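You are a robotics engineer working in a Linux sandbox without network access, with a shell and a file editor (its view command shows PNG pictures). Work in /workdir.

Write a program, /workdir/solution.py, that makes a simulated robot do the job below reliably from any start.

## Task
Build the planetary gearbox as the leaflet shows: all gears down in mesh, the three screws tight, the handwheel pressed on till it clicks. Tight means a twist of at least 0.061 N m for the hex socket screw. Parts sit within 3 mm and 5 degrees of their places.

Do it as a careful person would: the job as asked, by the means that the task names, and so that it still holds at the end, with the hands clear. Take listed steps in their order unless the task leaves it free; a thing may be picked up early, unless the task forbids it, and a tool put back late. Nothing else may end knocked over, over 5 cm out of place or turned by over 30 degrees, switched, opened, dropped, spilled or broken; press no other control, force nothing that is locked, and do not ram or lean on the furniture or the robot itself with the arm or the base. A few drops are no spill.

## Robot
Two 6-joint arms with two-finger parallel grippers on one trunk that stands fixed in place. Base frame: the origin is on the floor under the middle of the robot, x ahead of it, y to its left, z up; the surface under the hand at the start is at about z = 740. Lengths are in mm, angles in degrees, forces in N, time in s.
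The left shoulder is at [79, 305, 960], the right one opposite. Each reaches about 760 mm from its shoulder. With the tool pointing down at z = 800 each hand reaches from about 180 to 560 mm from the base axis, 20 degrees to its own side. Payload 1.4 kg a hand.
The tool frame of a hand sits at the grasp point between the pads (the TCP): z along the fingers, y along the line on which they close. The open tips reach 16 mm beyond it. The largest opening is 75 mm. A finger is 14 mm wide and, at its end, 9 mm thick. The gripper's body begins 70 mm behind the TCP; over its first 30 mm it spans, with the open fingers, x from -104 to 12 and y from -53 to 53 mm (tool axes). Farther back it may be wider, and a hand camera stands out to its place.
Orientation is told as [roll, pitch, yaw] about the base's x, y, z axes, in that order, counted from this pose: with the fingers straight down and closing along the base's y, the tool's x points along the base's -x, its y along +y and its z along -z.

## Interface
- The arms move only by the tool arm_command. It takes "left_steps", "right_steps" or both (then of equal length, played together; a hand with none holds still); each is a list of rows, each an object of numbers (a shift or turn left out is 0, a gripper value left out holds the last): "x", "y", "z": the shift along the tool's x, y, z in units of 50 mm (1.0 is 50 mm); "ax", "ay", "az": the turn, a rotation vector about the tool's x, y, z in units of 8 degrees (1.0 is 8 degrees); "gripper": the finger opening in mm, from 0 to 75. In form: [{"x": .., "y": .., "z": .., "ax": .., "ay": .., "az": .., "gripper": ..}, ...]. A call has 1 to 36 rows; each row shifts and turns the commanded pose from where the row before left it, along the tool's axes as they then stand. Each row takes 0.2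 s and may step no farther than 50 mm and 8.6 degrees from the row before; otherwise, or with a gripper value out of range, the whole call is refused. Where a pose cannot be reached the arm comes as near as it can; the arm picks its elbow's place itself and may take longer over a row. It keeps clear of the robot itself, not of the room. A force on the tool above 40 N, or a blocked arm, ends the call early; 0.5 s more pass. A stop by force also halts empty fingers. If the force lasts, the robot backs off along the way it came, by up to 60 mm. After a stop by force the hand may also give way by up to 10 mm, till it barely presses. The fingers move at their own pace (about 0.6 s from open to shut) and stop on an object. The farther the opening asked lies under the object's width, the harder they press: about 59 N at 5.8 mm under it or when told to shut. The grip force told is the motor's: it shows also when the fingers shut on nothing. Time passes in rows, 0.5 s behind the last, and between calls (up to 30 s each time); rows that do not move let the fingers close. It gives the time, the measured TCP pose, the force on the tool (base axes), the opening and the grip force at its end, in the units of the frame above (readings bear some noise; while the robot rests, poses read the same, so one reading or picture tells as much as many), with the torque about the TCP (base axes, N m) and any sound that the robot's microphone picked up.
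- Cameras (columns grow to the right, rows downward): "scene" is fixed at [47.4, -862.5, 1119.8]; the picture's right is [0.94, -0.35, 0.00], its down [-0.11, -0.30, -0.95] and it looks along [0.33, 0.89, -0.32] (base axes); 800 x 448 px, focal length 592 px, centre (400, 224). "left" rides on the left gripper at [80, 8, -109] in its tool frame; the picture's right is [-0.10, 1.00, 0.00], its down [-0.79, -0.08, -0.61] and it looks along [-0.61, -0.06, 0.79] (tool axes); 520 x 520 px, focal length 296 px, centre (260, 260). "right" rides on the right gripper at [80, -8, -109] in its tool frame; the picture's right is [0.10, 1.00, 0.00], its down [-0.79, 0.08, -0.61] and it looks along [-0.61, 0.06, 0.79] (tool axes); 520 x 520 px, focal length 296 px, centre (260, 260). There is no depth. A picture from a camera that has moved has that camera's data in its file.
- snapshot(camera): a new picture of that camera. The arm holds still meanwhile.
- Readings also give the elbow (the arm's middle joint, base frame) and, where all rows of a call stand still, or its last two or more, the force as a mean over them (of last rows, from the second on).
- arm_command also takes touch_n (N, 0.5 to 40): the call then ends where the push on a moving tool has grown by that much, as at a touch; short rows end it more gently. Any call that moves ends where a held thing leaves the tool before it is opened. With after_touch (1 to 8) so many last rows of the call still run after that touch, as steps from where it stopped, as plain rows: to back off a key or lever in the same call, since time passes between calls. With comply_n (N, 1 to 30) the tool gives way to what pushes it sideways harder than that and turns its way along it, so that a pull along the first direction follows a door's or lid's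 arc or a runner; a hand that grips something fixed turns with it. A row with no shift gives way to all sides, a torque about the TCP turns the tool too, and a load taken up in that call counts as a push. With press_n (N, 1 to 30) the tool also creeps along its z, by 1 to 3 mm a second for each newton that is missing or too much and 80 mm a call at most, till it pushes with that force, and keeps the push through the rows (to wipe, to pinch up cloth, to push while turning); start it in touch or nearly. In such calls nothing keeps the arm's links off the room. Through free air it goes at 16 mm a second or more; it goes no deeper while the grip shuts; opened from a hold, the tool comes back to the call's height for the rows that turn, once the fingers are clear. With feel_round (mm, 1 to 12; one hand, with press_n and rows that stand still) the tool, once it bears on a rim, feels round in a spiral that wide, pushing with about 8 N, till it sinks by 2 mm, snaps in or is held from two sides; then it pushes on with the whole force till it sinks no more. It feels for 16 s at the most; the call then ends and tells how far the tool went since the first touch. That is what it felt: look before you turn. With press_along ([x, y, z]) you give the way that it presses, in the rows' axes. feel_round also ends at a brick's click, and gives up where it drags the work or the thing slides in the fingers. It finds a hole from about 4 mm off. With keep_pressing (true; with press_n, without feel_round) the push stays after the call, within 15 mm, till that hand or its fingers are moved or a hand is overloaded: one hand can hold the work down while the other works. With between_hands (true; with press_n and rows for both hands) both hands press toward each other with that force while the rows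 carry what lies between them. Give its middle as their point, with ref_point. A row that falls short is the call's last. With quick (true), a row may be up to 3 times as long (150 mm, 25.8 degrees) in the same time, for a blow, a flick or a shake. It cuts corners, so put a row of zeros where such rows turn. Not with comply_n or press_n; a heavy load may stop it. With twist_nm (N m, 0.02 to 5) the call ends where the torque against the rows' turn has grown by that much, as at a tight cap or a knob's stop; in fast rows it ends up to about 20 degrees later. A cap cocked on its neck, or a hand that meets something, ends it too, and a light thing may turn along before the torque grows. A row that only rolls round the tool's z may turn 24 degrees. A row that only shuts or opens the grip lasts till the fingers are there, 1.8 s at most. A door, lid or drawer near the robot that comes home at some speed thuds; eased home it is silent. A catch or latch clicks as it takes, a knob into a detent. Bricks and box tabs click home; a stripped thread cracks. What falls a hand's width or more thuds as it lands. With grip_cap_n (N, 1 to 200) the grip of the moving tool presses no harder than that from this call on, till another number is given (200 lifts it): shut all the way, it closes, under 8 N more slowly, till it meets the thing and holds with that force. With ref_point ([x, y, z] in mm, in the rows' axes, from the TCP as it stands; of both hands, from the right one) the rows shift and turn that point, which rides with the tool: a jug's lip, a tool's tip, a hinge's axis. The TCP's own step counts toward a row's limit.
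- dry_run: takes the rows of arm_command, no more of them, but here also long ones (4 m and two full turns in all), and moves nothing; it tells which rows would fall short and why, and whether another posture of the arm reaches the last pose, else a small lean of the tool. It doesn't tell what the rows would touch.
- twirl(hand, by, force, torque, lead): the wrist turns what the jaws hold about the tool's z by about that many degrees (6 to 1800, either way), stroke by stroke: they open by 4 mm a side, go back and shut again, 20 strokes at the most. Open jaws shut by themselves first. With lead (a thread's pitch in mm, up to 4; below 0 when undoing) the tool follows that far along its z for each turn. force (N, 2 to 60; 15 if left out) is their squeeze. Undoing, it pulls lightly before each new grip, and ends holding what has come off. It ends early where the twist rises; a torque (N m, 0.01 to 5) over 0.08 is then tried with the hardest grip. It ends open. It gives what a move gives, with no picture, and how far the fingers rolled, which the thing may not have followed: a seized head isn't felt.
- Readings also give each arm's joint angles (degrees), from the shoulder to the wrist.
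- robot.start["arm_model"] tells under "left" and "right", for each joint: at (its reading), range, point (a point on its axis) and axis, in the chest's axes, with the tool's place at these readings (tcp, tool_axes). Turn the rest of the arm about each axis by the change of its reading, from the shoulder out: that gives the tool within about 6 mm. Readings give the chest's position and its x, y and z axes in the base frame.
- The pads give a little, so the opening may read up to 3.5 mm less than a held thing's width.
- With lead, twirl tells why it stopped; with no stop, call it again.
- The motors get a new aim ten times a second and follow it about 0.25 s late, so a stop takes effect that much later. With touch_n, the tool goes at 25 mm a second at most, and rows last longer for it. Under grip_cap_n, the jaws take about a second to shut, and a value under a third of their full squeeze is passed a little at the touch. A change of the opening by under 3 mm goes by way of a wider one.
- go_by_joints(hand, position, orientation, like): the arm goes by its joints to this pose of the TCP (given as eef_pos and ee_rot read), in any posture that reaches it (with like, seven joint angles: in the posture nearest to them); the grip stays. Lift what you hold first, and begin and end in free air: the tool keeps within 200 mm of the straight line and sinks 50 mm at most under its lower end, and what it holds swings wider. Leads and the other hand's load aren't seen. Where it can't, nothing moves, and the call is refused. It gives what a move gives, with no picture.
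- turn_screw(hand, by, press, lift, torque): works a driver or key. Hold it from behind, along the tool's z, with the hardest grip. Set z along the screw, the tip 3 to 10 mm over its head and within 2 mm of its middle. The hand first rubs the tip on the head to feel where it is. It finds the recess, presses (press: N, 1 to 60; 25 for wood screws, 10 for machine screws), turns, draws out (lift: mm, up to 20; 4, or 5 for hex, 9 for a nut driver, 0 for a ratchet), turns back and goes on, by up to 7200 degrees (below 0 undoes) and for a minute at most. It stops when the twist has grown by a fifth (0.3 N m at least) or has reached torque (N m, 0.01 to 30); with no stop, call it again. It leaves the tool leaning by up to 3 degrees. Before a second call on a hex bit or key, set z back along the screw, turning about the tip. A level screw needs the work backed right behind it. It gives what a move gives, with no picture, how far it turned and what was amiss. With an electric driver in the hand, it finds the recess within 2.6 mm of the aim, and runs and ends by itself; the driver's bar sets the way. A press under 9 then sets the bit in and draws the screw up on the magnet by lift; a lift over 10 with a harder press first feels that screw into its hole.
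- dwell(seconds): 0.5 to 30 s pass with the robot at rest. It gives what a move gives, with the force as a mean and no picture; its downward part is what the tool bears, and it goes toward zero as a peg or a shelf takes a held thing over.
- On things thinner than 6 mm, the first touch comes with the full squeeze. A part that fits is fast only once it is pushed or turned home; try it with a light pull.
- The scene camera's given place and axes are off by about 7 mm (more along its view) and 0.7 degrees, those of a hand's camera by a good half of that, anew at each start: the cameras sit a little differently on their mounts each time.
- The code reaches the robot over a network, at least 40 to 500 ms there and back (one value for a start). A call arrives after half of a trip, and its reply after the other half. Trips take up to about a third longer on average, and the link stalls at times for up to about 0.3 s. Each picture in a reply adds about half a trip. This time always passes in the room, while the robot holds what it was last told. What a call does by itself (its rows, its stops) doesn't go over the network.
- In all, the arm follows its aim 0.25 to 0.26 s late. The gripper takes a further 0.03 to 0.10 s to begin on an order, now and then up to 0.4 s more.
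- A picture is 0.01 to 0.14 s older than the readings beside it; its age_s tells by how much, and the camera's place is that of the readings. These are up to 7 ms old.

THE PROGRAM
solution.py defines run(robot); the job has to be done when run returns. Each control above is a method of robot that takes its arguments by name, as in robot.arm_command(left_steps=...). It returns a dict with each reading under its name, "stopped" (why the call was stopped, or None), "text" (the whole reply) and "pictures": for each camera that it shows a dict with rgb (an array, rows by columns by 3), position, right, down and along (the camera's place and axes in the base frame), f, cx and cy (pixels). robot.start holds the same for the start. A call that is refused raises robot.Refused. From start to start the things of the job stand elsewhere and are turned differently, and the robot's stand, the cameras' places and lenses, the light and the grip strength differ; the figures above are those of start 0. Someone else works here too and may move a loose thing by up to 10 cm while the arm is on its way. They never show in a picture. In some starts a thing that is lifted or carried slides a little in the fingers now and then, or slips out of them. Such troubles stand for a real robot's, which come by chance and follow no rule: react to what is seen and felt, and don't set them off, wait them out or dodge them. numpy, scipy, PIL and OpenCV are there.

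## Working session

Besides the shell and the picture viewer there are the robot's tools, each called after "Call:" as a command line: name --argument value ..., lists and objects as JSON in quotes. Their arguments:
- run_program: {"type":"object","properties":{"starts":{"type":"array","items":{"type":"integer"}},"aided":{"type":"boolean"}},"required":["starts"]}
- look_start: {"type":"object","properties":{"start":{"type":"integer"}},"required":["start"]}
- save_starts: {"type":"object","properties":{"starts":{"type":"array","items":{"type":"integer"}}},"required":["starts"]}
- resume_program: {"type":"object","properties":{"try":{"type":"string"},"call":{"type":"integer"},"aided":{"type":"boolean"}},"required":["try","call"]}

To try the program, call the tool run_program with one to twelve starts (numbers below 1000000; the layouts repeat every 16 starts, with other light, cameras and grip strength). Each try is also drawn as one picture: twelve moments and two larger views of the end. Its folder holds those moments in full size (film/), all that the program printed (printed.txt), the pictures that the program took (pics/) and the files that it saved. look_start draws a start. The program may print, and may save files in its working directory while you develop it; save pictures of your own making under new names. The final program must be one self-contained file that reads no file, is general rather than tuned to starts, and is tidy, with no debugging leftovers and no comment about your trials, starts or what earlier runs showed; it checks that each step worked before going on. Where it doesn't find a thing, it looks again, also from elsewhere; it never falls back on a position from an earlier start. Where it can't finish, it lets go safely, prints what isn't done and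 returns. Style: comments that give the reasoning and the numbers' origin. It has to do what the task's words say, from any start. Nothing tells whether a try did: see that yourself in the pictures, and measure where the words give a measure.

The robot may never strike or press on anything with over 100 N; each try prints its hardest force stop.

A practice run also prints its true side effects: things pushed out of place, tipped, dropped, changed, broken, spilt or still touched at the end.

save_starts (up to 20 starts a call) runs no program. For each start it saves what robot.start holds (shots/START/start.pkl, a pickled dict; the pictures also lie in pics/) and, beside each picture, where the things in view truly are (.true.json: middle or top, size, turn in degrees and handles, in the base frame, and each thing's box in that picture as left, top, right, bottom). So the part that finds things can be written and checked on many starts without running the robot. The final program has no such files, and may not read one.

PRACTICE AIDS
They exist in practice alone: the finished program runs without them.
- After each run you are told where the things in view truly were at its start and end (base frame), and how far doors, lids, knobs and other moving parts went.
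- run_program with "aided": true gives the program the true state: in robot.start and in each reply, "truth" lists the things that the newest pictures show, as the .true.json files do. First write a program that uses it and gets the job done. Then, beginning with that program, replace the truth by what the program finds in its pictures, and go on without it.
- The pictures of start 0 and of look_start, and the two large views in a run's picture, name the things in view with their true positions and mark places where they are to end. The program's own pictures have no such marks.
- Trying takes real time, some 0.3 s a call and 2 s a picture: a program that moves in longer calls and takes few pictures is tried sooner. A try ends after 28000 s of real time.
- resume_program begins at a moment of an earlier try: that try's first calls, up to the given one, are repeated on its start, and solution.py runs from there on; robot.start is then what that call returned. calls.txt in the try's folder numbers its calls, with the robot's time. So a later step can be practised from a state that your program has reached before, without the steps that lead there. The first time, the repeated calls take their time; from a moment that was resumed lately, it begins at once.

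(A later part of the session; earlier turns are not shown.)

```bash
cd /workdir; for s in 114 118 121 122; do echo "--- $s"; grep -E "^(==|!!)|heard|cut|SLID|  head|maxrss" runs/027_start$s/log.txt | cut -c1-130 | awk '/SLID/{printf "%s ", $2; n=1; next} {if(n) print "(slid)"; n=0; print}'; done
```

```text
--- 114
== bearing [481.8 -293.1 752.0] direct right 0 0.00 0.01 0.01 0.00 t 104.40
!! trouble the bearing is not where it was
== bearing [523.8 -277.0 752.0] direct right 0 0.38 0.00 0.38 0.38 t 213.20
== bearing [493.3 -321.9 752.0] direct right 0 0.07 0.00 0.07 0.07 t 282.60
== bearing [505.7 -359.6 752.0] direct right -14 5.99 0.05 8.11 6.30 t 322.30
== sun gear [337.1 -75.5 740.0] direct right 0 0.00 1.77 1.77 0.00 t 379.60
== planet [510.1 47.5 740.0] relay left 14 0.00 0.00 4.41 0.32 t 425.20
== planet [339.5 -60.4 740.0] direct right 0 0.00 0.00 0.00 0.00 t 463.80
== planet [487.3 133.2 740.0] relay left 0 0.00 0.27 4.41 0.00 t 524.80
== planet [341.2 -59.7 740.0] direct right 0 0.00 0.27 0.27 0.00 t 567.60
== planet [540.5 220.4 740.0] relay left 7 0.00 0.39 inf 0.08 t 615.20
== planet [340.2 -60.0 740.0] direct right 0 0.00 0.39 0.39 0.00 t 660.10
== ring gear [390.5 65.6 740.0] direct right 0 0.02 0.02 0.04 0.02 t 710.10
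== keeper [586.2 -42.9 740.0] relay right 35 0.01 0.49 inf 1.97 t 760.70
== keeper [357.1 -12.3 740.0] direct right 0 0.01 0.49 0.50 0.01 t 799.70
== screw [530.7 -179.4 740.0] direct right 0 0.17 0.36 0.53 0.08 t 851.50
== screw [408.8 -419.9 740.0] direct right 0 0.44 0.36 0.80 0.40 t 896.40
== screw [653.0 -379.7 740.0] relay right 35 0.05 0.38 inf 2.01 t 946.00
== screw [374.7 -238.2 740.0] direct right 0 0.00 0.38 0.38 0.00 t 985.20
== tighten right 0 217 t 1040.70
  head -0.22
== tighten right 7 217 t 1315.40
  head -0.21
== tighten right 7 217 t 1639.30
  head 0.36
== handwheel [393.0 -313.0 740.0] direct right 0 0.00 0.17 0.17 0.00 t 1906.50
  heard snap
maxrss MB 797.16 cpu 239.29
--- 118
== bearing [416.9 -199.5 752.0] direct right 0 0.04 0.00 0.04 0.04 t 96.90
== bearing [404.1 -241.7 752.0] direct right 0 0.00 0.00 0.00 0.00 t 160.20
== bearing [394.8 -293.8 752.0] direct right -7 1.63 0.77 2.40 0.84 t 193.30
== sun gear [530.1 -132.1 740.0] direct right 0 0.36 1.79 2.15 0.28 t 229.70
== planet [399.1 -99.3 740.0] direct right 0 0.00 0.01 0.01 0.00 t 274.40
== planet [372.6 234.0 740.0] direct left 0 0.00 0.15 1.08 0.00 t 311.80
  cut None left hand out of reach, approached as far as the arm can: row 7 (row 7: the arm would meet the robot's body; short by 4
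  cut None left hand out of reach, approached as far as the arm can: row 1 (row 1: the arm would meet the robot's body; short by 1
  cut None left hand out of reach, approached as far as the arm can: row 1 (row 1: the arm would meet the robot's body; short by 4
  cut None left hand out of reach, approached as far as the arm can: row 6 (row 6: the arm would meet the robot's body; short by 4
  cut None left hand out of reach, approached as far as the arm can: row 1 (row 1: the arm would meet the robot's body; short by 1
  cut None left hand out of reach, approached as far as the arm can: row 1 (row 1: the arm would meet the robot's body; short by 4
  cut None left hand out of reach, approached as far as the arm can: row 6 (row 6: the arm would meet the robot's body; short by 4
  cut None left hand out of reach, approached as far as the arm can: row 1 (row 1: the arm would meet the robot's body; short by 1
  cut None left hand out of reach, approached as far as the arm can: row 1 (row 1: the arm would meet the robot's body; short by 4
  cut None left hand out of reach, approached as far as the arm can: row 6 (row 6: the arm would meet the robot's body; short by 4
  cut None left hand out of reach, approached as far as the arm can: row 1 (row 1: the arm would meet the robot's body; short by 1
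  cut None left hand out of reach, approached as far as the arm can: row 1 (row 1: the arm would meet the robot's body; short by 4
  cut None left hand out of reach, approached as far as the arm can: row 1 (row 1: joint 6 at its end (1 is at the shoulder); shor
  cut None left hand out of reach, approached as far as the arm can: row 4 (row 4: the arm would meet the robot's body; short by 3
  cut None left hand out of reach, approached as far as the arm can: row 6 (row 6: the arm would meet the robot's body; short by 4
  cut None left hand out of reach, approached as far as the arm can: row 1 (row 1: the arm would meet the robot's body; short by 1
  cut None left hand out of reach, approached as far as the arm can: row 1 (row 1: the arm would meet the robot's body; short by 4
  cut None left hand out of reach, approached as far as the arm can: row 7 (row 7: the arm would meet the robot's body; short by 3
  cut None left hand out of reach, approached as far as the arm can: row 1 (row 1: the arm would meet the robot's body; short by 1
  cut None left hand out of reach, approached as far as the arm can: row 1 (row 1: the arm would meet the robot's body; short by 4
  cut None left hand out of reach, approached as far as the arm can: row 7 (row 7: the arm would meet the robot's body; short by 3
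  cut None left hand out of reach, approached as far as the arm can: row 1 (row 1: the arm would meet the robot's body; short by 1
  cut None left hand out of reach, approached as far as the arm can: row 1 (row 1: the arm would meet the robot's body; short by 4
!! trouble the planet did not go down
== planet [402.5 137.0 740.0] direct left 0 0.00 0.10 0.92 0.00 t 494.10
5.17 4.85 4.37 4.85 4.82 4.83 4.78 4.66 4.77 3.88 (slid)
!! trouble the planet did not go down
3.50 (slid)
== planet [399.9 139.3 740.0] direct left 0 0.00 0.09 0.92 0.00 t 723.00
  cut None left hand out of reach, approached as far as the arm can: row 6 (row 6: the arm would meet the robot's body; short by 4
  cut None left hand out of reach, approached as far as the arm can: row 1 (row 1: the arm would meet the robot's body; short by 1
  cut None left hand out of reach, approached as far as the arm can: row 1 (row 1: the arm would meet the robot's body; short by 4
  cut None left hand out of reach, approached as far as the arm can: row 6 (row 6: the arm would meet the robot's body; short by 4
  cut None left hand out of reach, approached as far as the arm can: row 1 (row 1: the arm would meet the robot's body; short by 1
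  cut None left hand out of reach, approached as far as the arm can: row 1 (row 1: the arm would meet the robot's body; short by 4
  cut None left hand out of reach, approached as far as the arm can: row 7 (row 7: the arm would meet the robot's body; short by 3
  cut None left hand out of reach, approached as far as the arm can: row 1 (row 1: the arm would meet the robot's body; short by 1
  cut None left hand out of reach, approached as far as the arm can: row 1 (row 1: the arm would meet the robot's body; short by 4
  cut None left hand out of reach, approached as far as the arm can: row 6 (row 6: the arm would meet the robot's body; short by 4
  cut None left hand out of reach, approached as far as the arm can: row 1 (row 1: the arm would meet the robot's body; short by 1
  cut None left hand out of reach, approached as far as the arm can: row 1 (row 1: the arm would meet the robot's body; short by 4
  cut None left hand out of reach, approached as far as the arm can: row 6 (row 6: the arm would meet the robot's body; short by 4
  cut None left hand out of reach, approached as far as the arm can: row 1 (row 1: the arm would meet the robot's body; short by 1
  cut None left hand out of reach, approached as far as the arm can: row 1 (row 1: the arm would meet the robot's body; short by 4
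  cut None left hand out of reach, approached as far as the arm can: row 6 (row 6: the arm would meet the robot's body; short by 4
  cut None left hand out of reach, approached as far as the arm can: row 1 (row 1: the arm would meet the robot's body; short by 1
  cut None left hand out of reach, approached as far as the arm can: row 1 (row 1: the arm would meet the robot's body; short by 4
  cut None left hand out of reach, approached as far as the arm can: row 5 (row 5: the arm would meet the robot's body; short by 4
  cut None left hand out of reach, approached as far as the arm can: row 1 (row 1: the arm would meet the robot's body; short by 4
== planet [529.8 216.3 740.0] direct left 14 0.00 0.09 1.97 0.03 t 847.20
7.30 5.73 5.89 (slid)
== ring gear [288.0 79.0 740.0] direct right 0 0.00 0.39 0.39 0.00 t 901.90
== keeper [471.5 9.3 740.0] direct right 0 0.50 0.56 1.06 0.36 t 980.30
== screw [386.3 9.7 740.0] direct right 0 0.00 0.36 0.36 0.00 t 1025.40
== lying screw [424.0 28.9 740.0] direct left 45 0.12 1.37 1.85 0.11 t 1090.70
!! trouble the lying screw is not in the fingers
== screw [536.8 -242.5 740.0] direct right 0 0.20 0.36 0.56 0.20 t 1171.40
== lying screw [423.8 28.6 740.0] relay left 0 0.11 1.49 5.48 0.11 t 1237.00
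== lying screw [357.0 -60.8 740.0] direct right 45 0.25 1.49 1.73 0.02 t 1273.90
!! trouble the lying screw is not in the fingers
== lying screw [358.1 -58.7 740.0] direct right 45 0.21 1.48 1.69 0.03 t 1355.80
!! trouble the lying screw is not in the fingers
== lying screw [358.0 -58.7 740.0] direct right 45 0.25 1.48 1.73 0.02 t 1459.50
!! trouble the lying screw is not in the fingers
== lying screw [372.3 549.4 740.0] relay left 0 0.13 1.48 5.49 0.13 t 1564.80
!! trouble something lies beside the lying screw
== lying screw [358.2 -58.9 740.0] direct right 45 0.25 1.48 1.73 0.02 t 1673.80
!! trouble the lying screw is not in the fingers
maxrss MB 697.12 cpu 388.63
--- 121
== bearing [533.8 -270.9 752.0] direct right 0 0.30 0.00 0.31 0.21 t 110.60
== bearing [508.1 -316.6 752.0] direct right 0 0.00 0.03 0.03 0.00 t 196.60
== bearing [491.1 -359.4 752.0] direct right 0 2.57 0.05 2.62 1.01 t 283.50
== sun gear [379.4 -331.2 740.0] direct right 0 0.01 1.77 1.79 0.01 t 349.00
== planet [554.0 111.0 740.0] relay left 14 0.00 0.00 4.41 0.31 t 395.30
== planet [460.4 0.0 740.0] direct right 0 0.37 0.00 0.37 0.10 t 436.10
!! trouble the planet did not go down
== planet [389.6 -327.4 740.0] direct right 0 0.00 0.00 0.00 0.00 t 682.50
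6.61 4.93 (slid)
== planet [447.9 150.7 740.0] relay left 0 0.00 0.24 4.47 0.00 t 750.30
== planet [385.6 -60.7 740.0] direct right 0 0.03 0.24 0.27 0.03 t 790.00
4.46 3.72 3.94 3.61 4.00 (slid)
!! trouble the planet did not go down
4.18 (slid)
== planet [387.0 -327.7 740.0] direct right 0 0.00 0.23 0.24 0.00 t 1039.00
== planet [577.4 241.4 740.0] relay left 14 0.00 0.27 4.42 0.32 t 1106.20
== planet [385.2 -60.3 740.0] direct right 0 0.00 0.27 0.27 0.00 t 1148.70
== ring gear [453.9 2.1 740.0] direct right 0 0.03 0.17 0.20 0.03 t 1236.40
== keeper [591.8 -174.2 740.0] direct right -7 0.61 0.46 1.71 0.68 t 1310.00
6.62 6.73 5.61 1.81 (slid)
== screw [417.3 -266.9 740.0] direct right 0 0.00 0.36 0.36 0.00 t 1377.70
== screw [541.2 -28.0 740.0] direct right -7 0.89 0.37 1.72 0.71 t 1424.70
== screw [597.6 1.1 740.0] relay right 35 0.00 0.36 inf 1.96 t 1476.30
== screw [404.8 -269.8 740.0] direct right 0 0.00 0.36 0.36 0.00 t 1517.30
== tighten right 7 217 t 1581.60
  head -0.10
== tighten right 7 217 t 1843.00
  head 0.10
== tighten right 0 217 t 2125.40
!! trouble the base is not where it was
== tighten right 0 217 t 2196.90
!! trouble the base is not where it was
== tighten right 0 217 t 2312.00
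  head -0.19
== handwheel [681.7 -410.0 740.0] relay right 45 0.08 0.13 inf 3.32 t 2651.80
1.90 (slid)
== handwheel [403.8 -268.7 740.0] direct right 0 0.00 0.13 0.14 0.00 t 2695.10
  heard snap
maxrss MB 738.24 cpu 312.86
--- 122
== bearing [434.1 -180.9 752.0] direct right 0 0.00 0.00 0.00 0.00 t 104.50
== bearing [478.1 -155.8 752.0] direct right 0 0.18 0.02 0.20 0.18 t 170.40
== bearing [431.0 -255.5 752.0] direct right 0 1.79 0.08 1.87 0.90 t 209.10
== sun gear [319.4 -309.7 740.0] direct right 0 0.07 1.78 1.85 0.07 t 267.70
== planet [464.0 42.1 740.0] direct left 0 0.07 0.00 0.07 0.07 t 311.70
== planet [477.6 146.2 740.0] direct left 0 0.00 0.00 0.15 0.00 t 384.00
== planet [445.7 280.8 740.0] direct left 7 0.00 0.58 0.58 0.00 t 421.70
5.27 3.96 3.96 4.23 (slid)
!! trouble the planet did not go down
4.62 (slid)
== planet [429.3 239.2 740.0] direct left 0 0.00 0.48 0.49 0.00 t 631.40
!! trouble the planet did not go down
== planet [431.9 240.8 740.0] direct left 0 0.00 0.23 0.24 0.00 t 863.90
!! trouble the planet is not where it was
== planet [487.7 239.1 740.0] direct left 0 0.00 0.23 0.23 0.00 t 960.70
6.29 5.72 4.85 5.04 4.89 5.19 4.94 5.21 4.99 5.27 (slid)
!! trouble the planet did not go down
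5.79 (slid)
== planet [430.5 225.0 740.0] direct left 0 0.00 0.23 0.23 0.00 t 1195.00
== ring gear [344.6 151.4 740.0] direct left 0 0.00 0.04 0.11 0.00 t 1344.40
3.40 3.94 3.46 3.32 (slid)
== keeper [350.0 -167.8 740.0] direct right 0 0.00 0.47 0.47 0.00 t 1414.40
== screw [452.3 -92.3 740.0] direct right 0 0.00 0.36 0.37 0.00 t 1474.50
== screw [333.1 -243.2 740.0] direct right 0 0.00 0.36 0.36 0.00 t 1514.50
== screw [389.1 -315.2 740.0] relay right 42 3.29 0.36 inf 6.11 t 1553.90
== lying screw [389.2 -314.5 740.0] relay right 45 1.16 1.57 inf 4.40 t 1563.20
!! trouble a place is out of reach
== screw [338.1 -250.7 740.0] direct right 0 0.00 0.37 0.38 0.00 t 1667.90
== tighten right 0 217 t 1728.50
  head 0.08
== tighten right 7 217 t 2004.00
  head -0.15
== tighten left 0 217 t 1667.90
  head 0.08
== handwheel [577.4 -233.9 740.0] direct right 0 0.53 0.14 0.68 0.31 t 2515.90
  heard snap
maxrss MB 751.75 cpu 426.01
```

```bash
cd /workdir; awk '/^== planet \[460.4/{f=1} /^!!/{if(f)exit} f' runs/027_start121/log.txt | grep -vE "^ +(#|mesh)|gear sun" | cut -c1-140 | head -90
```

```text
== planet [460.4 0.0 740.0] direct right 0 0.37 0.00 0.37 0.10 t 436.10
 refind planet [2.3 1.1 0.0] 0.81 0.97 1.00
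 touch [0.6 1.5 5.7] [0.2 -0.1 -0.3] [1.0 1.5 7.2]
 refind planet [3.1 -2.7 0.0] 0.00 0.94 1.00
 at grasp [-4.9 -0.1 -1.5]
 at grasp [0.1 -0.7 1.8]
 shut 37.40 50.60 [0.2 0.4 -0.8]
 held [-0.1 -0.2 18.3] [-0.1 0.1 -0.0] -0.33 0.93 0.95 37.40
 held [0.9 -0.4 18.3] [-1.0 -0.1 -0.0] 0.05 0.90 0.94 37.40
 base [0.8 0.1 -0.7] -0.39 [0.0 -0.1] 89 2
 held [0.4 -0.3 18.3] [0.5 0.1 0.0] 0.07 0.90 0.94 37.40
 base [-0.0 -0.6 -0.4] 0.18 [0.1 -0.1] 80 2
 @ trial [0.8 1.0 33.4 -0.6 -0.0 0.4] [0.3 0.7 0.4 -0.4 0.0 0.0]
 @ in [-0.2 0.4 24.3 -0.5 -0.0 0.1] [0.7 -0.8 6.9] aside [0.0 0.0 0.0] 0 0
 @ on [-0.9 0.5 23.4 -0.5 0.2 0.0] [-0.9 -1.0 8.0]
 @ rocked [-4.6 -0.7 18.4 -0.7 1.1 0.4] [1.3 -1.0 4.2]
 held [-1.0 -0.1 18.3] [1.4 0.2 -0.0] 0.07 0.86 0.94 37.40
 base [-1.0 0.2 -1.5] -0.39 [0.1 -0.3] 103 2
 @ down [-2.4 -0.7 19.9 -0.2 1.1 0.5] [1.3 -1.0 4.2]
 @ in [0.8 0.5 22.2 -0.3 0.1 -0.0] [1.8 0.3 6.0] aside [1.0 0.3 0.0] 0 0
 @ on [0.3 0.5 21.0 -0.3 0.4 -0.0] [-3.7 -1.5 9.4]
 @ rocked [-0.0 1.3 21.2 -0.3 0.6 -0.3] [-1.5 -1.7 9.6]
 held [0.0 -0.3 18.3] [-1.0 -0.2 0.0] 0.20 0.91 0.94 37.40
 base [-0.4 0.4 -0.2] 0.60 [0.2 -0.1] 82 2
 @ down [-0.7 0.3 21.5 -0.7 0.4 -0.4] [-1.5 -1.7 9.6]
 @ in [1.5 0.8 25.9 -0.7 -0.1 -0.3] [0.6 0.2 6.8] aside [1.3 0.2 0.0] -0.70 0
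 @ on [0.7 0.9 25.1 -0.7 -0.0 -0.4] [-3.6 -2.0 9.1]
 @ rocked [0.2 1.5 25.2 -0.8 0.1 -0.5] [3.4 0.4 10.0]
 held [0.1 -0.3 18.3] [-0.1 -0.0 0.0] 0.13 0.91 0.94 37.40
 base [0.5 -0.0 0.0] -0.13 [0.1 -0.1] 80 2
 @ down [-0.4 1.7 25.2 -0.6 0.2 -0.5] [3.4 0.4 10.0]
 @ in [2.7 -1.3 25.7 3.5 -0.2 -0.0] [1.2 0.0 6.5] aside [1.1 -0.7 0.0] 0.70 0
 @ on [2.3 -1.3 25.1 3.5 -0.2 -0.0] [1.6 0.1 10.8]
 @ rocked [1.6 -0.7 25.0 3.1 -0.1 -0.2] [-0.6 -1.9 9.3]
 held [0.1 -0.3 18.3] [0.0 0.0 0.0] -0.04 0.90 0.94 37.40
 base [-0.3 -0.3 -0.1] 0.09 [0.2 -0.1] 79 2
 @ down [2.0 -0.5 25.1 3.0 -0.1 -0.1] [-0.6 -1.9 9.3]
 @ in [-0.2 0.2 22.4 -4.8 0.2 -0.2] [1.5 0.5 5.9] aside [0.5 -0.4 0.0] 0 0.70
 @ on [-0.9 0.2 21.5 -4.7 0.2 -0.1] [-1.5 -1.1 7.7]
 @ rocked [-1.3 0.4 21.4 -5.3 0.4 -0.1] [-0.9 -1.4 9.7]
 held [-0.1 -0.3 18.3] [0.2 -0.0 -0.0] -0.02 0.92 0.94 37.40
 base [0.1 -0.1 -0.1] -0.03 [0.2 -0.1] 83 2
 @ down [-1.2 0.5 21.5 -5.2 0.4 -0.1] [-0.9 -1.4 9.7]
 @ in [1.1 -1.9 25.8 7.7 -0.1 -0.0] [1.6 1.3 7.4] aside [0.9 -0.5 0.0] 0 -0.70
 @ on [0.5 -2.0 25.1 7.8 -0.2 -0.0] [-0.9 -0.1 9.5]
 @ rocked [-1.0 -1.7 21.3 7.6 0.2 -0.1] [1.8 0.5 9.4]
 held [0.0 -0.2 18.3] [-0.1 0.1 0.0] -0.27 0.91 0.94 37.40
 base [-0.0 -0.2 0.5] -0.01 [0.2 -0.3] 82 2
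 @ down [-1.1 -1.4 20.8 7.3 0.3 0.0] [1.8 0.5 9.4]
 @ in [0.1 -0.4 22.0 2.9 0.1 0.0] [2.2 0.9 6.2] aside [1.4 0.0 0.0] -1.40 0
 @ on [-0.7 -0.5 21.1 2.9 0.1 0.0] [2.2 0.9 11.3]
 @ rocked [-0.7 0.1 21.0 2.7 0.3 0.1] [2.1 1.5 10.3]
 held [-0.0 -0.3 18.3] [0.1 -0.1 -0.0] 0.03 0.91 0.94 37.40
 base [0.0 -0.1 -0.2] -0.09 [0.1 -0.1] 80 2
 @ down [-0.5 0.2 21.2 2.8 0.3 -0.1] [2.1 1.5 10.3]
 @ in [2.5 0.8 25.4 -16.4 -0.1 0.0] [0.0 -1.1 6.5] aside [0.9 0.2 0.0] 1.40 0
 @ on [2.0 0.6 24.7 -16.3 -0.1 0.0] [-0.8 0.5 10.0]
 @ rocked [0.9 0.0 24.7 -16.7 0.3 0.1] [2.3 0.3 10.0]
 held [-0.1 -0.3 18.3] [0.0 -0.0 -0.0] -0.10 0.91 0.94 37.40
 base [0.0 -0.3 -0.3] 0.18 [0.2 -0.1] 82 2
 @ down [0.9 0.2 25.1 -17.0 0.2 0.1] [2.3 0.3 10.0]
```

```bash
cd /workdir; awk '/^== planet \[554.0/{exit} /^==|@|built|shut|pegs|touch|put down/' runs/027_start121/log.txt | cut -c1-120 | head -70;  awk '/^== planet \[460.4/{f=1} /^!!/{if(f)exit} f' runs/027_start121/log.txt | grep -E "#|gear sun" | head -24 | cut -c1-80; cat dev/sn.py
```

```text
== bearing [533.8 -270.9 752.0] direct right 0 0.30 0.00 0.31 0.21 t 110.60
 pegs 0.65 False 0.44
 touch [0.3 0.6 -0.2] [0.4 -0.2 0.3] [1.4 -0.8 5.3]
 pegs 1.20 False 0.21
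 shut 20.30 51.20 [0.3 -0.1 -0.6]
 @ trial [0.5 -1.3 33.7 -0.5 0.0 -0.0] [0.4 0.6 0.6 -0.5 0.0 0.0]
 @ in [1.0 0.0 28.9 -0.3 -0.1 -0.0] [1.4 0.3 5.4] aside [0.0 0.0 0.0] 0 0
 @ on [0.9 0.0 27.6 -0.3 -0.2 -0.0] [3.5 2.5 9.9]
 @ down [0.8 0.3 29.2 -0.4 -0.3 0.1] [3.5 2.5 9.9]
 @ in [-1.2 -0.4 23.7 -0.0 -0.1 0.0] [0.5 -0.4 0.2] aside [-0.4 -0.1 0.0] 0 0
 @ on [-1.7 -0.5 11.8 -0.0 -0.2 0.1] [1.1 -0.1 9.8]
 built bearing [-0.3 0.1 -0.0] 0.00 0.63 1.00
== bearing [508.1 -316.6 752.0] direct right 0 0.00 0.03 0.03 0.00 t 196.60
 pegs 19.86 False 0.59
 touch [-0.5 0.4 -0.5] [-0.3 0.1 0.6] [0.3 -0.8 4.8]
 pegs 19.91 False 0.53
 shut 20.30 51.00 [0.4 2.1 -0.2]
 @ trial [-0.9 0.4 32.9 0.4 0.1 0.0] [0.3 0.8 0.1 -0.3 0.0 0.0]
 @ in [0.7 0.4 28.2 0.3 -0.0 0.0] [0.8 -0.5 3.5] aside [0.0 0.0 0.0] 0 0
 @ on [0.3 0.1 27.1 0.3 0.1 0.1] [-1.4 -1.1 7.6]
 @ down [0.8 -0.0 28.5 0.3 0.0 0.0] [-1.4 -1.1 7.6]
 @ in [0.8 0.4 29.4 0.4 -0.0 -0.0] [0.6 -0.9 5.2] aside [-0.4 -0.0 0.0] 0 0
 @ on [0.6 0.4 28.6 0.4 0.0 0.0] [0.2 -0.5 9.4]
 @ lower [1.4 0.4 27.5 0.4 0.0 0.0]
 @ down [1.3 0.3 27.5 0.5 -0.0 0.0] [0.2 -0.5 9.4]
 @ in [-1.5 -0.0 28.6 -0.0 -0.2 0.0] [0.9 -0.3 4.6] aside [-1.1 -0.2 0.0] -0.70 0
 @ on [-1.7 -0.2 27.5 -0.0 -0.1 0.1] [1.0 0.0 9.4]
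 @ down [-1.8 -0.1 27.7 -0.2 -0.1 0.1] [1.0 0.0 9.4]
 @ in [1.4 0.3 28.3 -0.4 -0.2 0.0] [2.6 0.1 6.0] aside [-0.6 -0.2 0.0] 0.70 0
 @ on [1.3 -0.1 27.4 -0.4 -0.1 0.1] [-0.5 -0.6 10.6]
 @ down [1.5 -0.1 27.3 -0.2 -0.0 0.1] [-0.5 -0.6 10.6]
 @ in [0.6 1.1 28.4 -0.0 -0.0 -0.0] [1.5 0.0 5.1] aside [-1.1 -0.1 0.0] 0 0.70
 @ on [0.2 1.0 27.4 0.1 0.1 0.1] [0.0 -1.1 9.8]
 @ down [0.1 0.9 27.5 -0.0 0.1 0.1] [0.0 -1.1 9.8]
 @ in [0.2 -0.7 25.0 -0.2 -0.0 0.2] [1.0 -1.5 1.9] aside [-1.2 -0.3 0.0] 0 -0.70
 @ on [-0.9 -1.3 9.9 -0.2 0.0 0.4] [-1.1 0.0 8.6]
 built bearing [-0.7 -0.2 0.0] 0.00 0.62 1.00
== bearing [491.1 -359.4 752.0] direct right 0 2.57 0.05 2.62 1.01 t 283.50
 pegs 34.39 False 0.72
 touch [0.4 1.0 -0.6] [-0.5 0.0 0.2] [-0.3 0.0 5.6]
 pegs 34.84 False 0.34
 shut 20.40 50.70 [-0.4 -0.2 -1.0]
 @ trial [0.3 -1.0 33.3 -0.0 0.1 -0.3] [0.4 0.5 0.6 -0.5 0.0 0.0]
 @ in [1.4 1.2 28.2 0.3 -0.0 -0.2] [-0.8 -0.2 4.0] aside [0.0 0.0 0.0] 0 0
 @ on [1.1 1.5 27.1 0.3 -0.0 -0.2] [-1.0 -0.7 9.4]
 @ down [0.7 1.1 28.7 0.6 -0.1 -0.2] [-1.0 -0.7 9.4]
 @ in [0.1 -1.4 29.8 -0.4 -0.3 -0.1] [1.7 -0.2 5.3] aside [-0.3 -0.5 0.0] 0 0
 @ on [-0.5 -1.3 28.7 -0.3 -0.2 -0.1] [0.1 -0.3 9.1]
 @ lower [0.3 -1.2 27.5 -0.3 -0.2 -0.1]
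 @ down [0.9 -0.9 27.3 -0.7 -0.1 -0.1] [0.1 -0.3 9.1]
 @ in [-0.5 -0.2 22.9 0.1 -0.2 0.3] [0.3 0.4 0.2] aside [-0.8 0.1 0.0] -0.70 0
 @ on [-1.4 0.4 10.1 0.1 -0.1 0.3] [-0.3 -1.0 8.4]
 built bearing [-0.6 0.2 0.0] 0.00 0.71 1.00
== sun gear [379.4 -331.2 740.0] direct right 0 0.01 1.77 1.79 0.01 t 349.00
 touch [-0.2 0.7 -0.7] [-0.4 0.1 0.1] [-0.3 -0.1 6.0]
 shut 8.30 51.00 [-0.1 1.3 0.5]
 @ trial [-0.1 0.5 26.2 1.2 -0.2 -0.1] [0.3 0.8 0.3 -0.3 0.0 0.0]
 @ in [0.0 -0.3 19.1 -0.3 -0.3 0.2] [1.0 -0.7 1.9] aside [0.0 0.0 0.0] 0 0
 @ on [-0.8 -0.6 10.7 -0.2 0.0 0.2] [-0.2 0.0 6.8]
 built sun gear [-0.8 -0.2 -0.0] -0.39 0.93 1.00
   # 36 find
   # 37 find
   # 38 held
   # 39 held
   gear sun gear [-0.6 -0.2 -0.0] 0.47 0.94 1.00
   # 40 held
   gear sun gear [-0.6 -0.2 0.0] 0.02 0.94 1.00
   # 41 held
   gear sun gear [0.3 -0.1 0.0] 0.58 0.96 0.66
   # 42 held
   gear sun gear [-0.2 -0.1 -0.0] 0.24 0.95 0.85
   # 43 held
   gear sun gear [-0.3 -0.1 0.0] 0.18 0.95 0.92
   # 44 held
   gear sun gear [-0.3 0.0 0.0] 0.49 0.94 0.94
   # 45 held
   gear sun gear [-0.2 -0.1 0.0] -0.45 0.95 0.85
   # 46 held
   gear sun gear [-0.1 -0.1 0.0] 7.28 0.95 0.82
   # 47 held
   gear sun gear [-0.2 0.1 0.0] 12.30 0.94 0.84
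   # 48 held
   gear sun gear [0.2 0.1 -0.0] -12.44 0.94 0.96
from off import *
K={k.name:k for k in (*PARTS,LYING)}
def snaps(run):
    out=[];f=open(f'/workdir/runs/{run}/snaps.pkl','rb')
    while 1:
        try: out.append(pickle.load(f))
        except EOFError: return out
def sview(d):
    H={n:Hand(FR(R0),n) for n in('left','right')};return mkview(H,d)
def crop(d,w=130,S=300,draw=True,at=None):
    v=sview(d);pose=Pose(*d['pose']) if d['pose'] else None;k=K.get(d['kind'])
    c=v.project(at if at is not None else pose.at([0,0,k.height/2]) if pose else v.tool.at([0,0,30]))
    M=np.array([[-S/w,0,S/2+c[0]*S/w],[0,-S/w,S/2+c[1]*S/w]]);im=cv2.warpAffine(u8(v.rgb),M,(S,S),flags=cv2.INTER_CUBIC)
    if pose and draw:
        for b,t,O,_,_ in k.layers:
            for o in O:
                p=v.project(pose.at(np.column_stack([o,0*o[:,0]+t])))@M[:,:2].T+M[:,2]
                for x,y in p[::max(1,len(p)//20) if len(p)<60 else 1]: cv2.circle(im,(int(round(x)),int(round(y))),0,(0,255,0),2 if len(p)<60 else 1)
    return im
if __name__=='__main__':
    D=snaps(sys.argv[1]);w=int(sys.argv[2]);S=int(sys.argv[3]);ims=[]
    idx=[i for a in sys.argv[5:] for i in (range(int(a.split('-')[0]),int(a.split('-')[-1])+1))]
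    for i in idx:
        if i>=len(D): continue
        im=crop(D[i],w,S);cv2.putText(im,f"{i} {D[i]['tag']}",(3,14),0,.5,(0,255,255),1);ims.append(im)
    show(ims,int(sys.argv[4]))
```

```bash
cd /workdir/dev; python3 sn.py 027_start121 230 400 4 36-47
```

```text
(no output)
```

View /workdir/view/a.png

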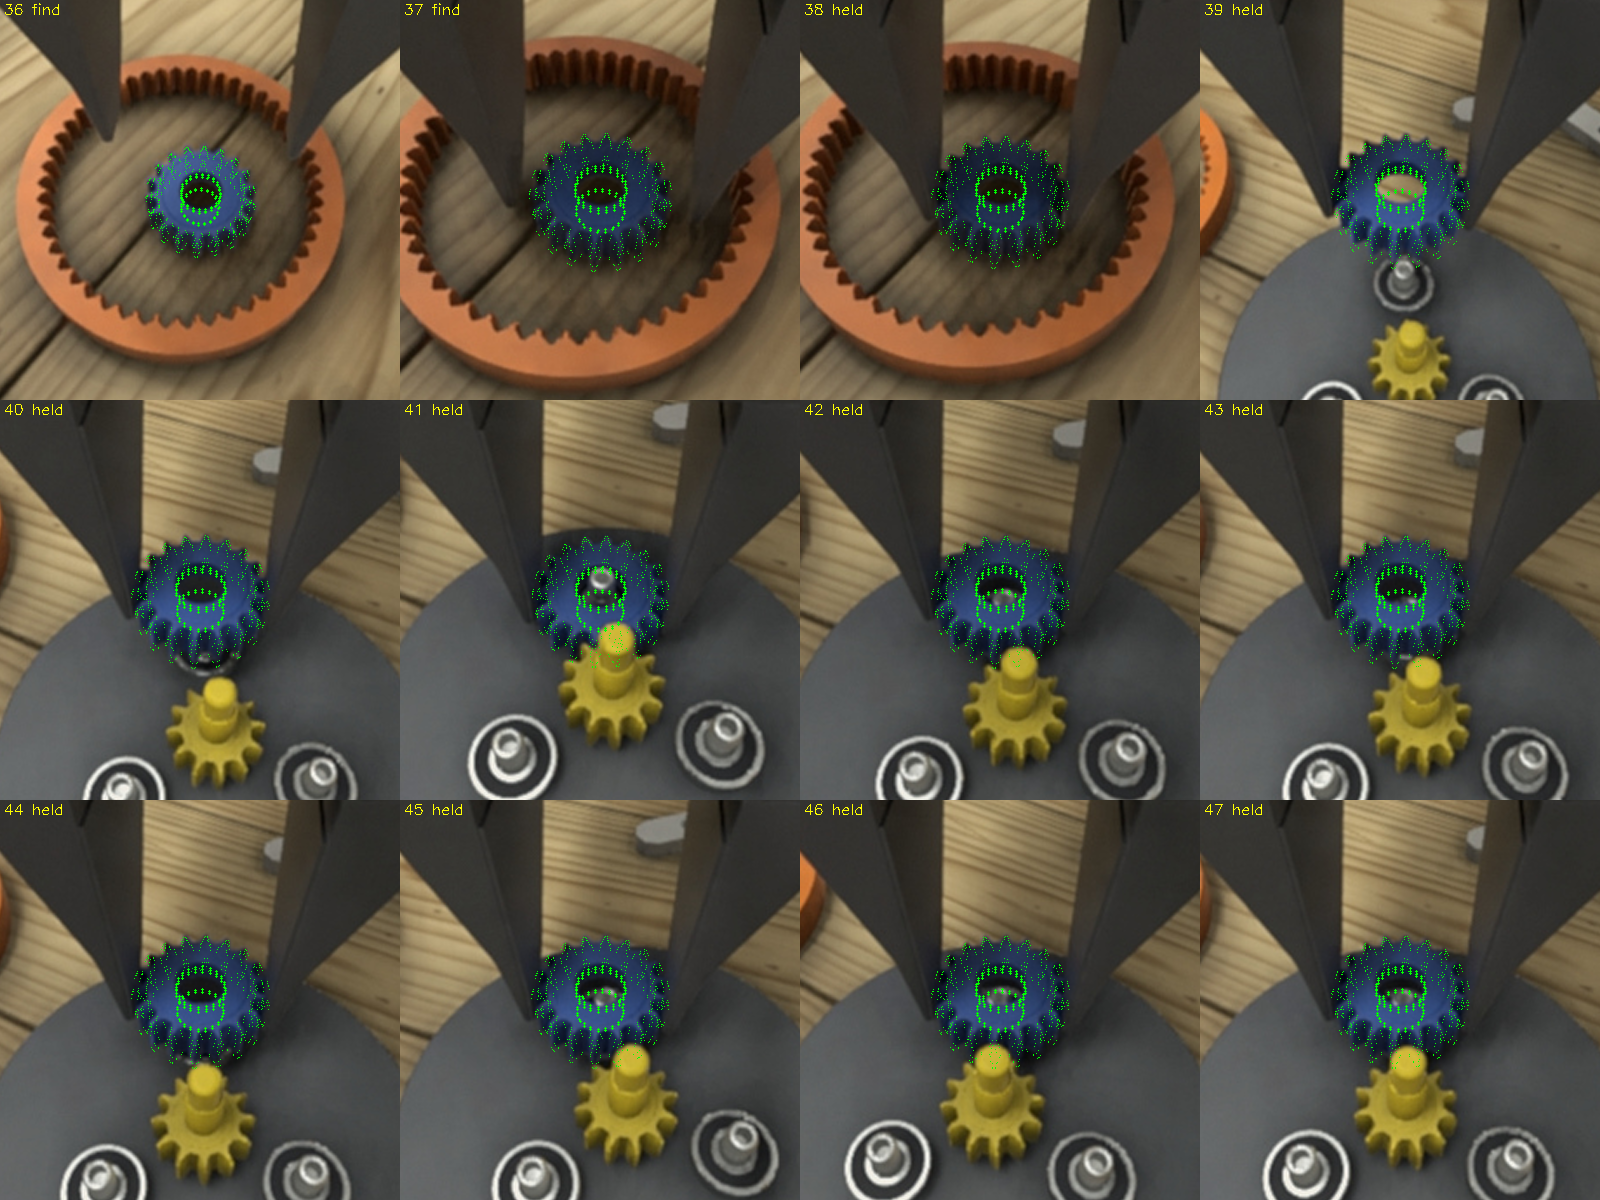

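```bash
cd /workdir; cat > dev/seg.sh <<'E'
#!/bin/bash
# seg.sh RUN 'start regex' [n lines]
awk -v p="$2" '!f && $0 ~ "^== " && index($0,p){f=1;print;next} f && /^(==|!!)/{print;exit} f' /workdir/runs/$1/log.txt | grep -vE "^ +mesh|^   gear|^ base|^ keeper" | awk '/^   #/{printf "#%s ",$2;next}{print}' | sed 's/ aside/ as/; s/-0\.0\b/0/g; s/\b0\.0\b/0/g' | cut -c1-125 | head -${3:-60}
E
chmod +x dev/seg.sh; dev/seg.sh 027_start118 'planet [402.5' 50; dev/seg.sh 027_start122 'planet [445.7' 62
```

```text
== planet [402.5 137.0 740.0] direct left 0 0.00 0.10 0.92 0.00 t 494.10
 refind planet [-0.9 -1.4 0] 0.24 0.96 1.00
#43  touch [0.8 0.6 -2.8] [-0.4 0.1 0.2] [0.8 -0.3 4.0]
 refind planet [-0.1 -1.2 0] 0.06 0.94 1.00
#44  at grasp [-0.2 -2.0 -1.5]
 shut 37.70 52.00 [0 2.3 1.4]
#45  held [0.9 0.2 16.1] [-0.9 2.4 0] -0.02 0.93 0.93 37.70
#46  held [4.3 0.7 16.1] [-3.4 0.5 0] -0.17 0.85 0.94 37.70
  SLID 5.17
#47  held [0.9 0.3 21.3] [0.2 -0.1 0] 0.05 0.85 0.95 37.70
  SLID 4.85
 @ trial [1.4 0.1 33.0 0.1 0.2 -0.1] [0.4 0.8 0.2 -0.3 0 0]
 @ in [-1.0 -1.0 24.7 1.9 0.2 -0.1] [-0.1 1.0 5.1] as [0 0 0] 0 0
 @ on [-1.4 0.4 22.4 1.8 0.1 -0.2] [-0.7 2.7 8.0]
 @ rocked [-2.8 0.1 21.6 1.7 0.4 -0.4] [-0.8 0 8.8]
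#48  held [0.7 0.2 21.0] [0.3 -0.1 0] -0.38 0.92 0.95 37.70
  SLID 4.37
 @ down [-3.3 -1.0 23.6 1.3 0.6 -0.4] [-0.8 0 8.8]
 @ in [0.5 -0.3 24.9 2.3 0.2 -0.1] [0.5 -0.7 6.0] as [1.0 0.3 0] 0 0
 @ on [0.9 0.5 23.8 2.3 0.1 0] [-0.1 0.5 10.2]
 @ rocked [-0.4 0.5 22.4 2.1 0.5 -0.1] [-0.2 2.3 10.3]
#49  held [1.4 0.3 20.5] [-0.3 0 0] 0.01 0.91 0.95 37.70
  SLID 4.85
 @ down [-0.8 0.4 22.2 2.1 0.7 -0.1] [-0.2 2.3 10.3]
 @ in [-0.8 -0.4 23.4 4.0 0.4 -0.2] [1.0 -0.2 6.6] as [1.3 0.1 0] -0.70 0
 @ on [-0.7 0.7 22.2 3.9 0.3 -0.1] [-0.8 1.2 10.0]
 @ rocked [-1.6 0.3 21.9 3.6 0.7 0] [0.5 -0.3 8.8]
#50  held [1.0 0.2 21.0] [0 0 0] 0.12 0.90 0.96 37.70
  SLID 4.82
 @ down [-1.5 0.6 21.8 3.8 0.6 0] [0.5 -0.3 8.8]
 @ in [0.2 0.7 23.3 -6.1 0.4 -0.8] [1.7 -0.8 4.9] as [1.7 0.1 0] 0.70 0
 @ on [0 1.5 22.2 -6.2 0.3 -0.7] [-0.6 2.2 8.5]
 @ rocked [-0.4 1.9 21.9 -6.8 0.4 -0.7] [-1.2 2.1 8.7]
#51  held [1.0 0.2 20.9] [0 0 0] -0.15 0.91 0.95 37.70
  SLID 4.83
 @ down [0 2.0 22.1 -6.9 0.4 -0.7] [-1.2 2.1 8.7]
 @ in [-1.1 -4.0 23.2 6.7 1.2 -0.6] [0.2 0 5.3] as [1.8 -1.2 0] 0 0.70
 @ on [-2.5 -2.1 20.0 6.6 1.4 -1.1] [-1.0 1.5 7.8]
 @ rocked [-4.9 -3.0 19.4 6.2 2.0 -1.4] [0 0.5 9.8]
#52  held [0.9 0.2 20.9] [0.1 0 0] -0.08 0.86 0.96 37.70
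  SLID 4.78
 @ down [-4.8 -3.1 19.3 6.1 2.0 -1.4] [0 0.5 9.8]
 @ in [1.4 -2.0 24.2 5.5 0.4 -0.2] [-0.6 -0.2 5.2] as [2.6 -0.5 0] 0 -0.70
 @ on [0.6 -1.3 22.7 5.3 0.5 -0.2] [-0.4 1.0 8.8]
 @ rocked [-2.7 -1.4 19.7 5.1 1.3 -0.8] [-0.7 1.7 9.5]
#53  held [0.9 0.2 20.9] [0 0 0] 0.32 0.87 0.95 37.70
  SLID 4.66
 @ down [-2.9 -1.4 19.9 5.4 1.3 -0.8] [-0.7 1.7 9.5]
 @ in [1.0 -1.3 24.0 5.5 0.8 -0.2] [1.0 0.2 3.9] as [3.5 -0.3 0] -1.40 0
 @ on [0 -0.3 21.6 5.5 1.0 -0.5] [1.4 -1.8 3.5]
== planet [445.7 280.8 740.0] direct left 7 0.00 0.58 0.58 0.00 t 421.70
 refind planet [-0.8 1.5 0] 0.59 0.95 1.00
#39  touch [0.2 0.7 -2.9] [0 0 0.4] [-0.5 -0.1 3.9]
 refind planet [0.2 0.3 0] -0.14 0.91 1.00
#40  at grasp [0 -0.5 -1.5]
 shut 37.60 57.20 [0.1 0.7 1.2]
#41  held [0.6 0.2 17.0] [-0.1 0.9 0] 0.38 0.88 0.93 37.60
#42  held [0.6 0.2 17.0] [0.1 0 0] -0.30 0.87 0.92 37.60
#43  held [0.4 0.1 17.0] [0.2 -0.1 0] -1.54 0.77 0.93 37.60
 @ trial [1.1 0 31.8 -1.7 0.3 0.1] [0.4 0.7 0.3 -0.3 0 0]
 @ in [-0.1 -0.4 24.7 0 -0.1 0.1] [-0.9 0.6 8.0] as [0 0 0] 0 0
 @ on [-0.8 0.2 24.6 0 -0.2 -0.1] [-0.8 0.2 9.8]
 @ rocked [-1.6 0.3 24.0 -0.3 -0.2 -0.3] [1.0 -1.8 11.0]
#44  held [0.8 0.3 17.0] [-0.4 0.3 0] 0.74 0.81 0.93 37.60
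 @ down [-2.1 -0.4 24.9 0.6 -0.2 -0.2] [1.0 -1.8 11.0]
 @ in [0.6 0.2 25.5 0.5 -0.1 -0.1] [-1.2 1.5 8.7] as [1.0 0.2 0] 0 0
 @ on [0.1 0.7 25.3 0.5 -0.2 -0.2] [-0.7 0.6 10.2]
 @ rocked [0.3 1.2 25.0 0.2 -0.2 0] [0.3 -0.3 11.1]
#45  held [0.9 0.5 17.0] [-0.1 0.1 0] -0.29 0.81 0.93 37.60
 @ down [0.2 0.9 25.0 -0.2 -0.2 0] [0.3 -0.3 11.1]
 @ in [0.2 -0.2 25.6 4.7 0.2 -0.2] [-1.0 1.6 8.6] as [0.8 -0.3 0] -0.70 0
 @ on [-0.8 0.2 25.3 4.7 0.2 -0.4] [0 -0.1 9.8]
 @ rocked [-1.3 0.3 25.2 4.2 0.3 -0.6] [-0.2 -0.4 11.9]
#46  held [0.6 0.2 17.0] [0.4 -0.3 0] 0.24 0.82 0.93 37.60
 @ down [-0.5 0.9 25.7 4.4 0.3 -0.6] [-0.2 -0.4 11.9]
 @ in [1.5 -0.6 25.9 -5.6 -0.4 0] [-0.1 1.1 9.1] as [0.7 -0.6 0] 0.70 0
 @ on [0.1 -0.4 25.5 -5.7 -0.4 -0.2] [-1.6 1.2 9.4]
 @ rocked [0.4 0 25.5 -5.9 -0.7 -0.2] [-1.2 1.0 10.4]
#47  held [0.9 0.1 17.0] [-0.3 -0.2 0] -0.42 0.80 0.93 37.60
 @ down [-0.3 -0.5 25.0 -6.3 -0.8 -0.1] [-1.2 1.0 10.4]
 @ in [1.1 -0.1 29.6 7.6 0.4 -0.3] [0 0.8 10.8] as [1.0 -0.6 0] 0 0.70
 @ on [1.0 0.5 29.4 7.5 0.2 -0.4] [-1.3 1.5 10.6]
 @ rocked [0.2 1.1 29.3 7.3 0.2 -0.6] [-0.3 0.4 10.8]
#48  held [5.1 0.7 16.5] [-4.2 0.7 0.1] 0.55 0.82 0.93 37.60
  SLID 5.27
 @ down [0.7 1.2 24.3 7.9 0.3 -0.7] [-0.3 0.4 10.8]
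 @ in [0.5 -0.9 24.4 -8.0 0.1 0] [-0.7 1.0 8.9] as [0.9 -0.6 0] 0 -0.70
 @ on [-0.8 -1.0 24.1 -8.1 0.2 -0.2] [0.6 -0.2 9.7]
 @ rocked [-1.7 -1.1 24.0 -8.5 0.1 -0.4] [0.9 -1.2 11.2]
#49  held [0.3 0 22.4] [1.1 -0.1 0] 0.14 0.82 0.95 37.60
  SLID 3.96
 @ down [-1.5 -0.6 25.0 -8.3 0 -0.4] [0.9 -1.2 11.2]
 @ in [-1.1 -1.1 25.1 2.5 0.1 -0.2] [-1.8 0.2 9.7] as [1.5 -1.0 0] -1.40 0
 @ on [-1.7 -1.0 24.6 2.4 0.1 -0.3] [0.1 0.6 9.5]
 @ rocked [-3.1 -1.5 24.2 2.2 0.2 -0.6] [-0.5 -0.1 10.7]
#50  held [1.2 0.3 20.9] [0 0.2 0] 0.38 0.84 0.94 37.60
  SLID 3.96
 @ down [-3.2 -1.4 24.5 2.7 0.2 -0.6] [-0.5 -0.1 10.7]
 @ in [2.1 1.2 25.2 -0.7 -0.1 -0.3] [-1.1 0.9 9.0] as [2.2 -0.1 0] 1.40 0
 @ on [1.7 1.6 24.8 -0.7 -0.2 -0.4] [-0.2 0.9 11.8]
 @ rocked [1.4 2.1 24.6 -0.9 -0.4 -0.4] [-1.2 0.6 10.8]
#51  held [1.4 0.2 20.9] [-0.3 0 0] -0.17 0.84 0.94 37.60
  SLID 4.23
 @ down [1.1 1.3 24.3 -1.1 -0.3 -0.4] [-1.2 0.6 10.8]
!! trouble the planet did not go down
```

```bash
cd /workdir/dev; python3 sn.py 027_start122 260 400 4 41-48; cp ../view/a.png ../view/b.png; python3 sn.py 027_start118 200 400 4 45-52; python3 - <<'E'
import cv2,numpy as np
cv2.imwrite('/workdir/view/a.png',np.vstack([cv2.imread('/workdir/view/b.png'),cv2.imread('/workdir/view/a.png')]))
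E
awk '/^== planet \[445.7/{f=1} /^!!/{if(f)exit} f' ../runs/027_start122/log.txt | grep -E "^   gear|mesh|^ base" | head -28 | cut -c1-80
```

```text
 base [1.9 -0.6 0.1] 0.16 [0.5 0.0] 83 1
   gear sun gear [-4.9 1.1 -0.0] 3.91 0.83 0.22
     mesh 7.55
   gear planet [-7.8 -0.6 0.0] -5.00 0.00 0.01
     mesh 6.91
   gear planet [-1.2 0.9 0.0] -0.07 0.91 0.67
     mesh -9.56
 base [-0.5 -0.4 0.3] -0.28 [0.6 0.1] 87 1
   gear sun gear [3.7 -0.5 0.0] 0.07 0.79 0.24
     mesh -9.89
   gear planet [-0.2 0.0 0.0] -0.34 0.93 0.40
     mesh -8.43
   gear planet [-1.0 0.9 0.0] -0.19 0.98 0.30
     mesh -9.69
 base [0.2 0.9 -0.9] -0.16 [0.7 0.0] 88 1
   gear sun gear [0.2 -0.9 0.0] 1.06 0.81 0.39
     mesh 9.45
   gear planet [-0.4 -0.1 0.0] 0.13 0.89 0.55
     mesh -7.96
   gear planet [-0.9 -6.3 -0.0] -5.00 0.00 0.09
     mesh 5.51
 base [0.0 0.5 0.0] 0.09 [0.7 -0.0] 87 1
   gear sun gear [0.8 -0.5 0.0] 2.58 0.80 0.34
     mesh 8.44
   gear planet [-0.1 -0.2 0.0] 0.32 0.91 0.50
     mesh -7.77
   gear planet [-0.9 0.9 0.0] 0.76 0.97 0.21
     mesh -8.73
```

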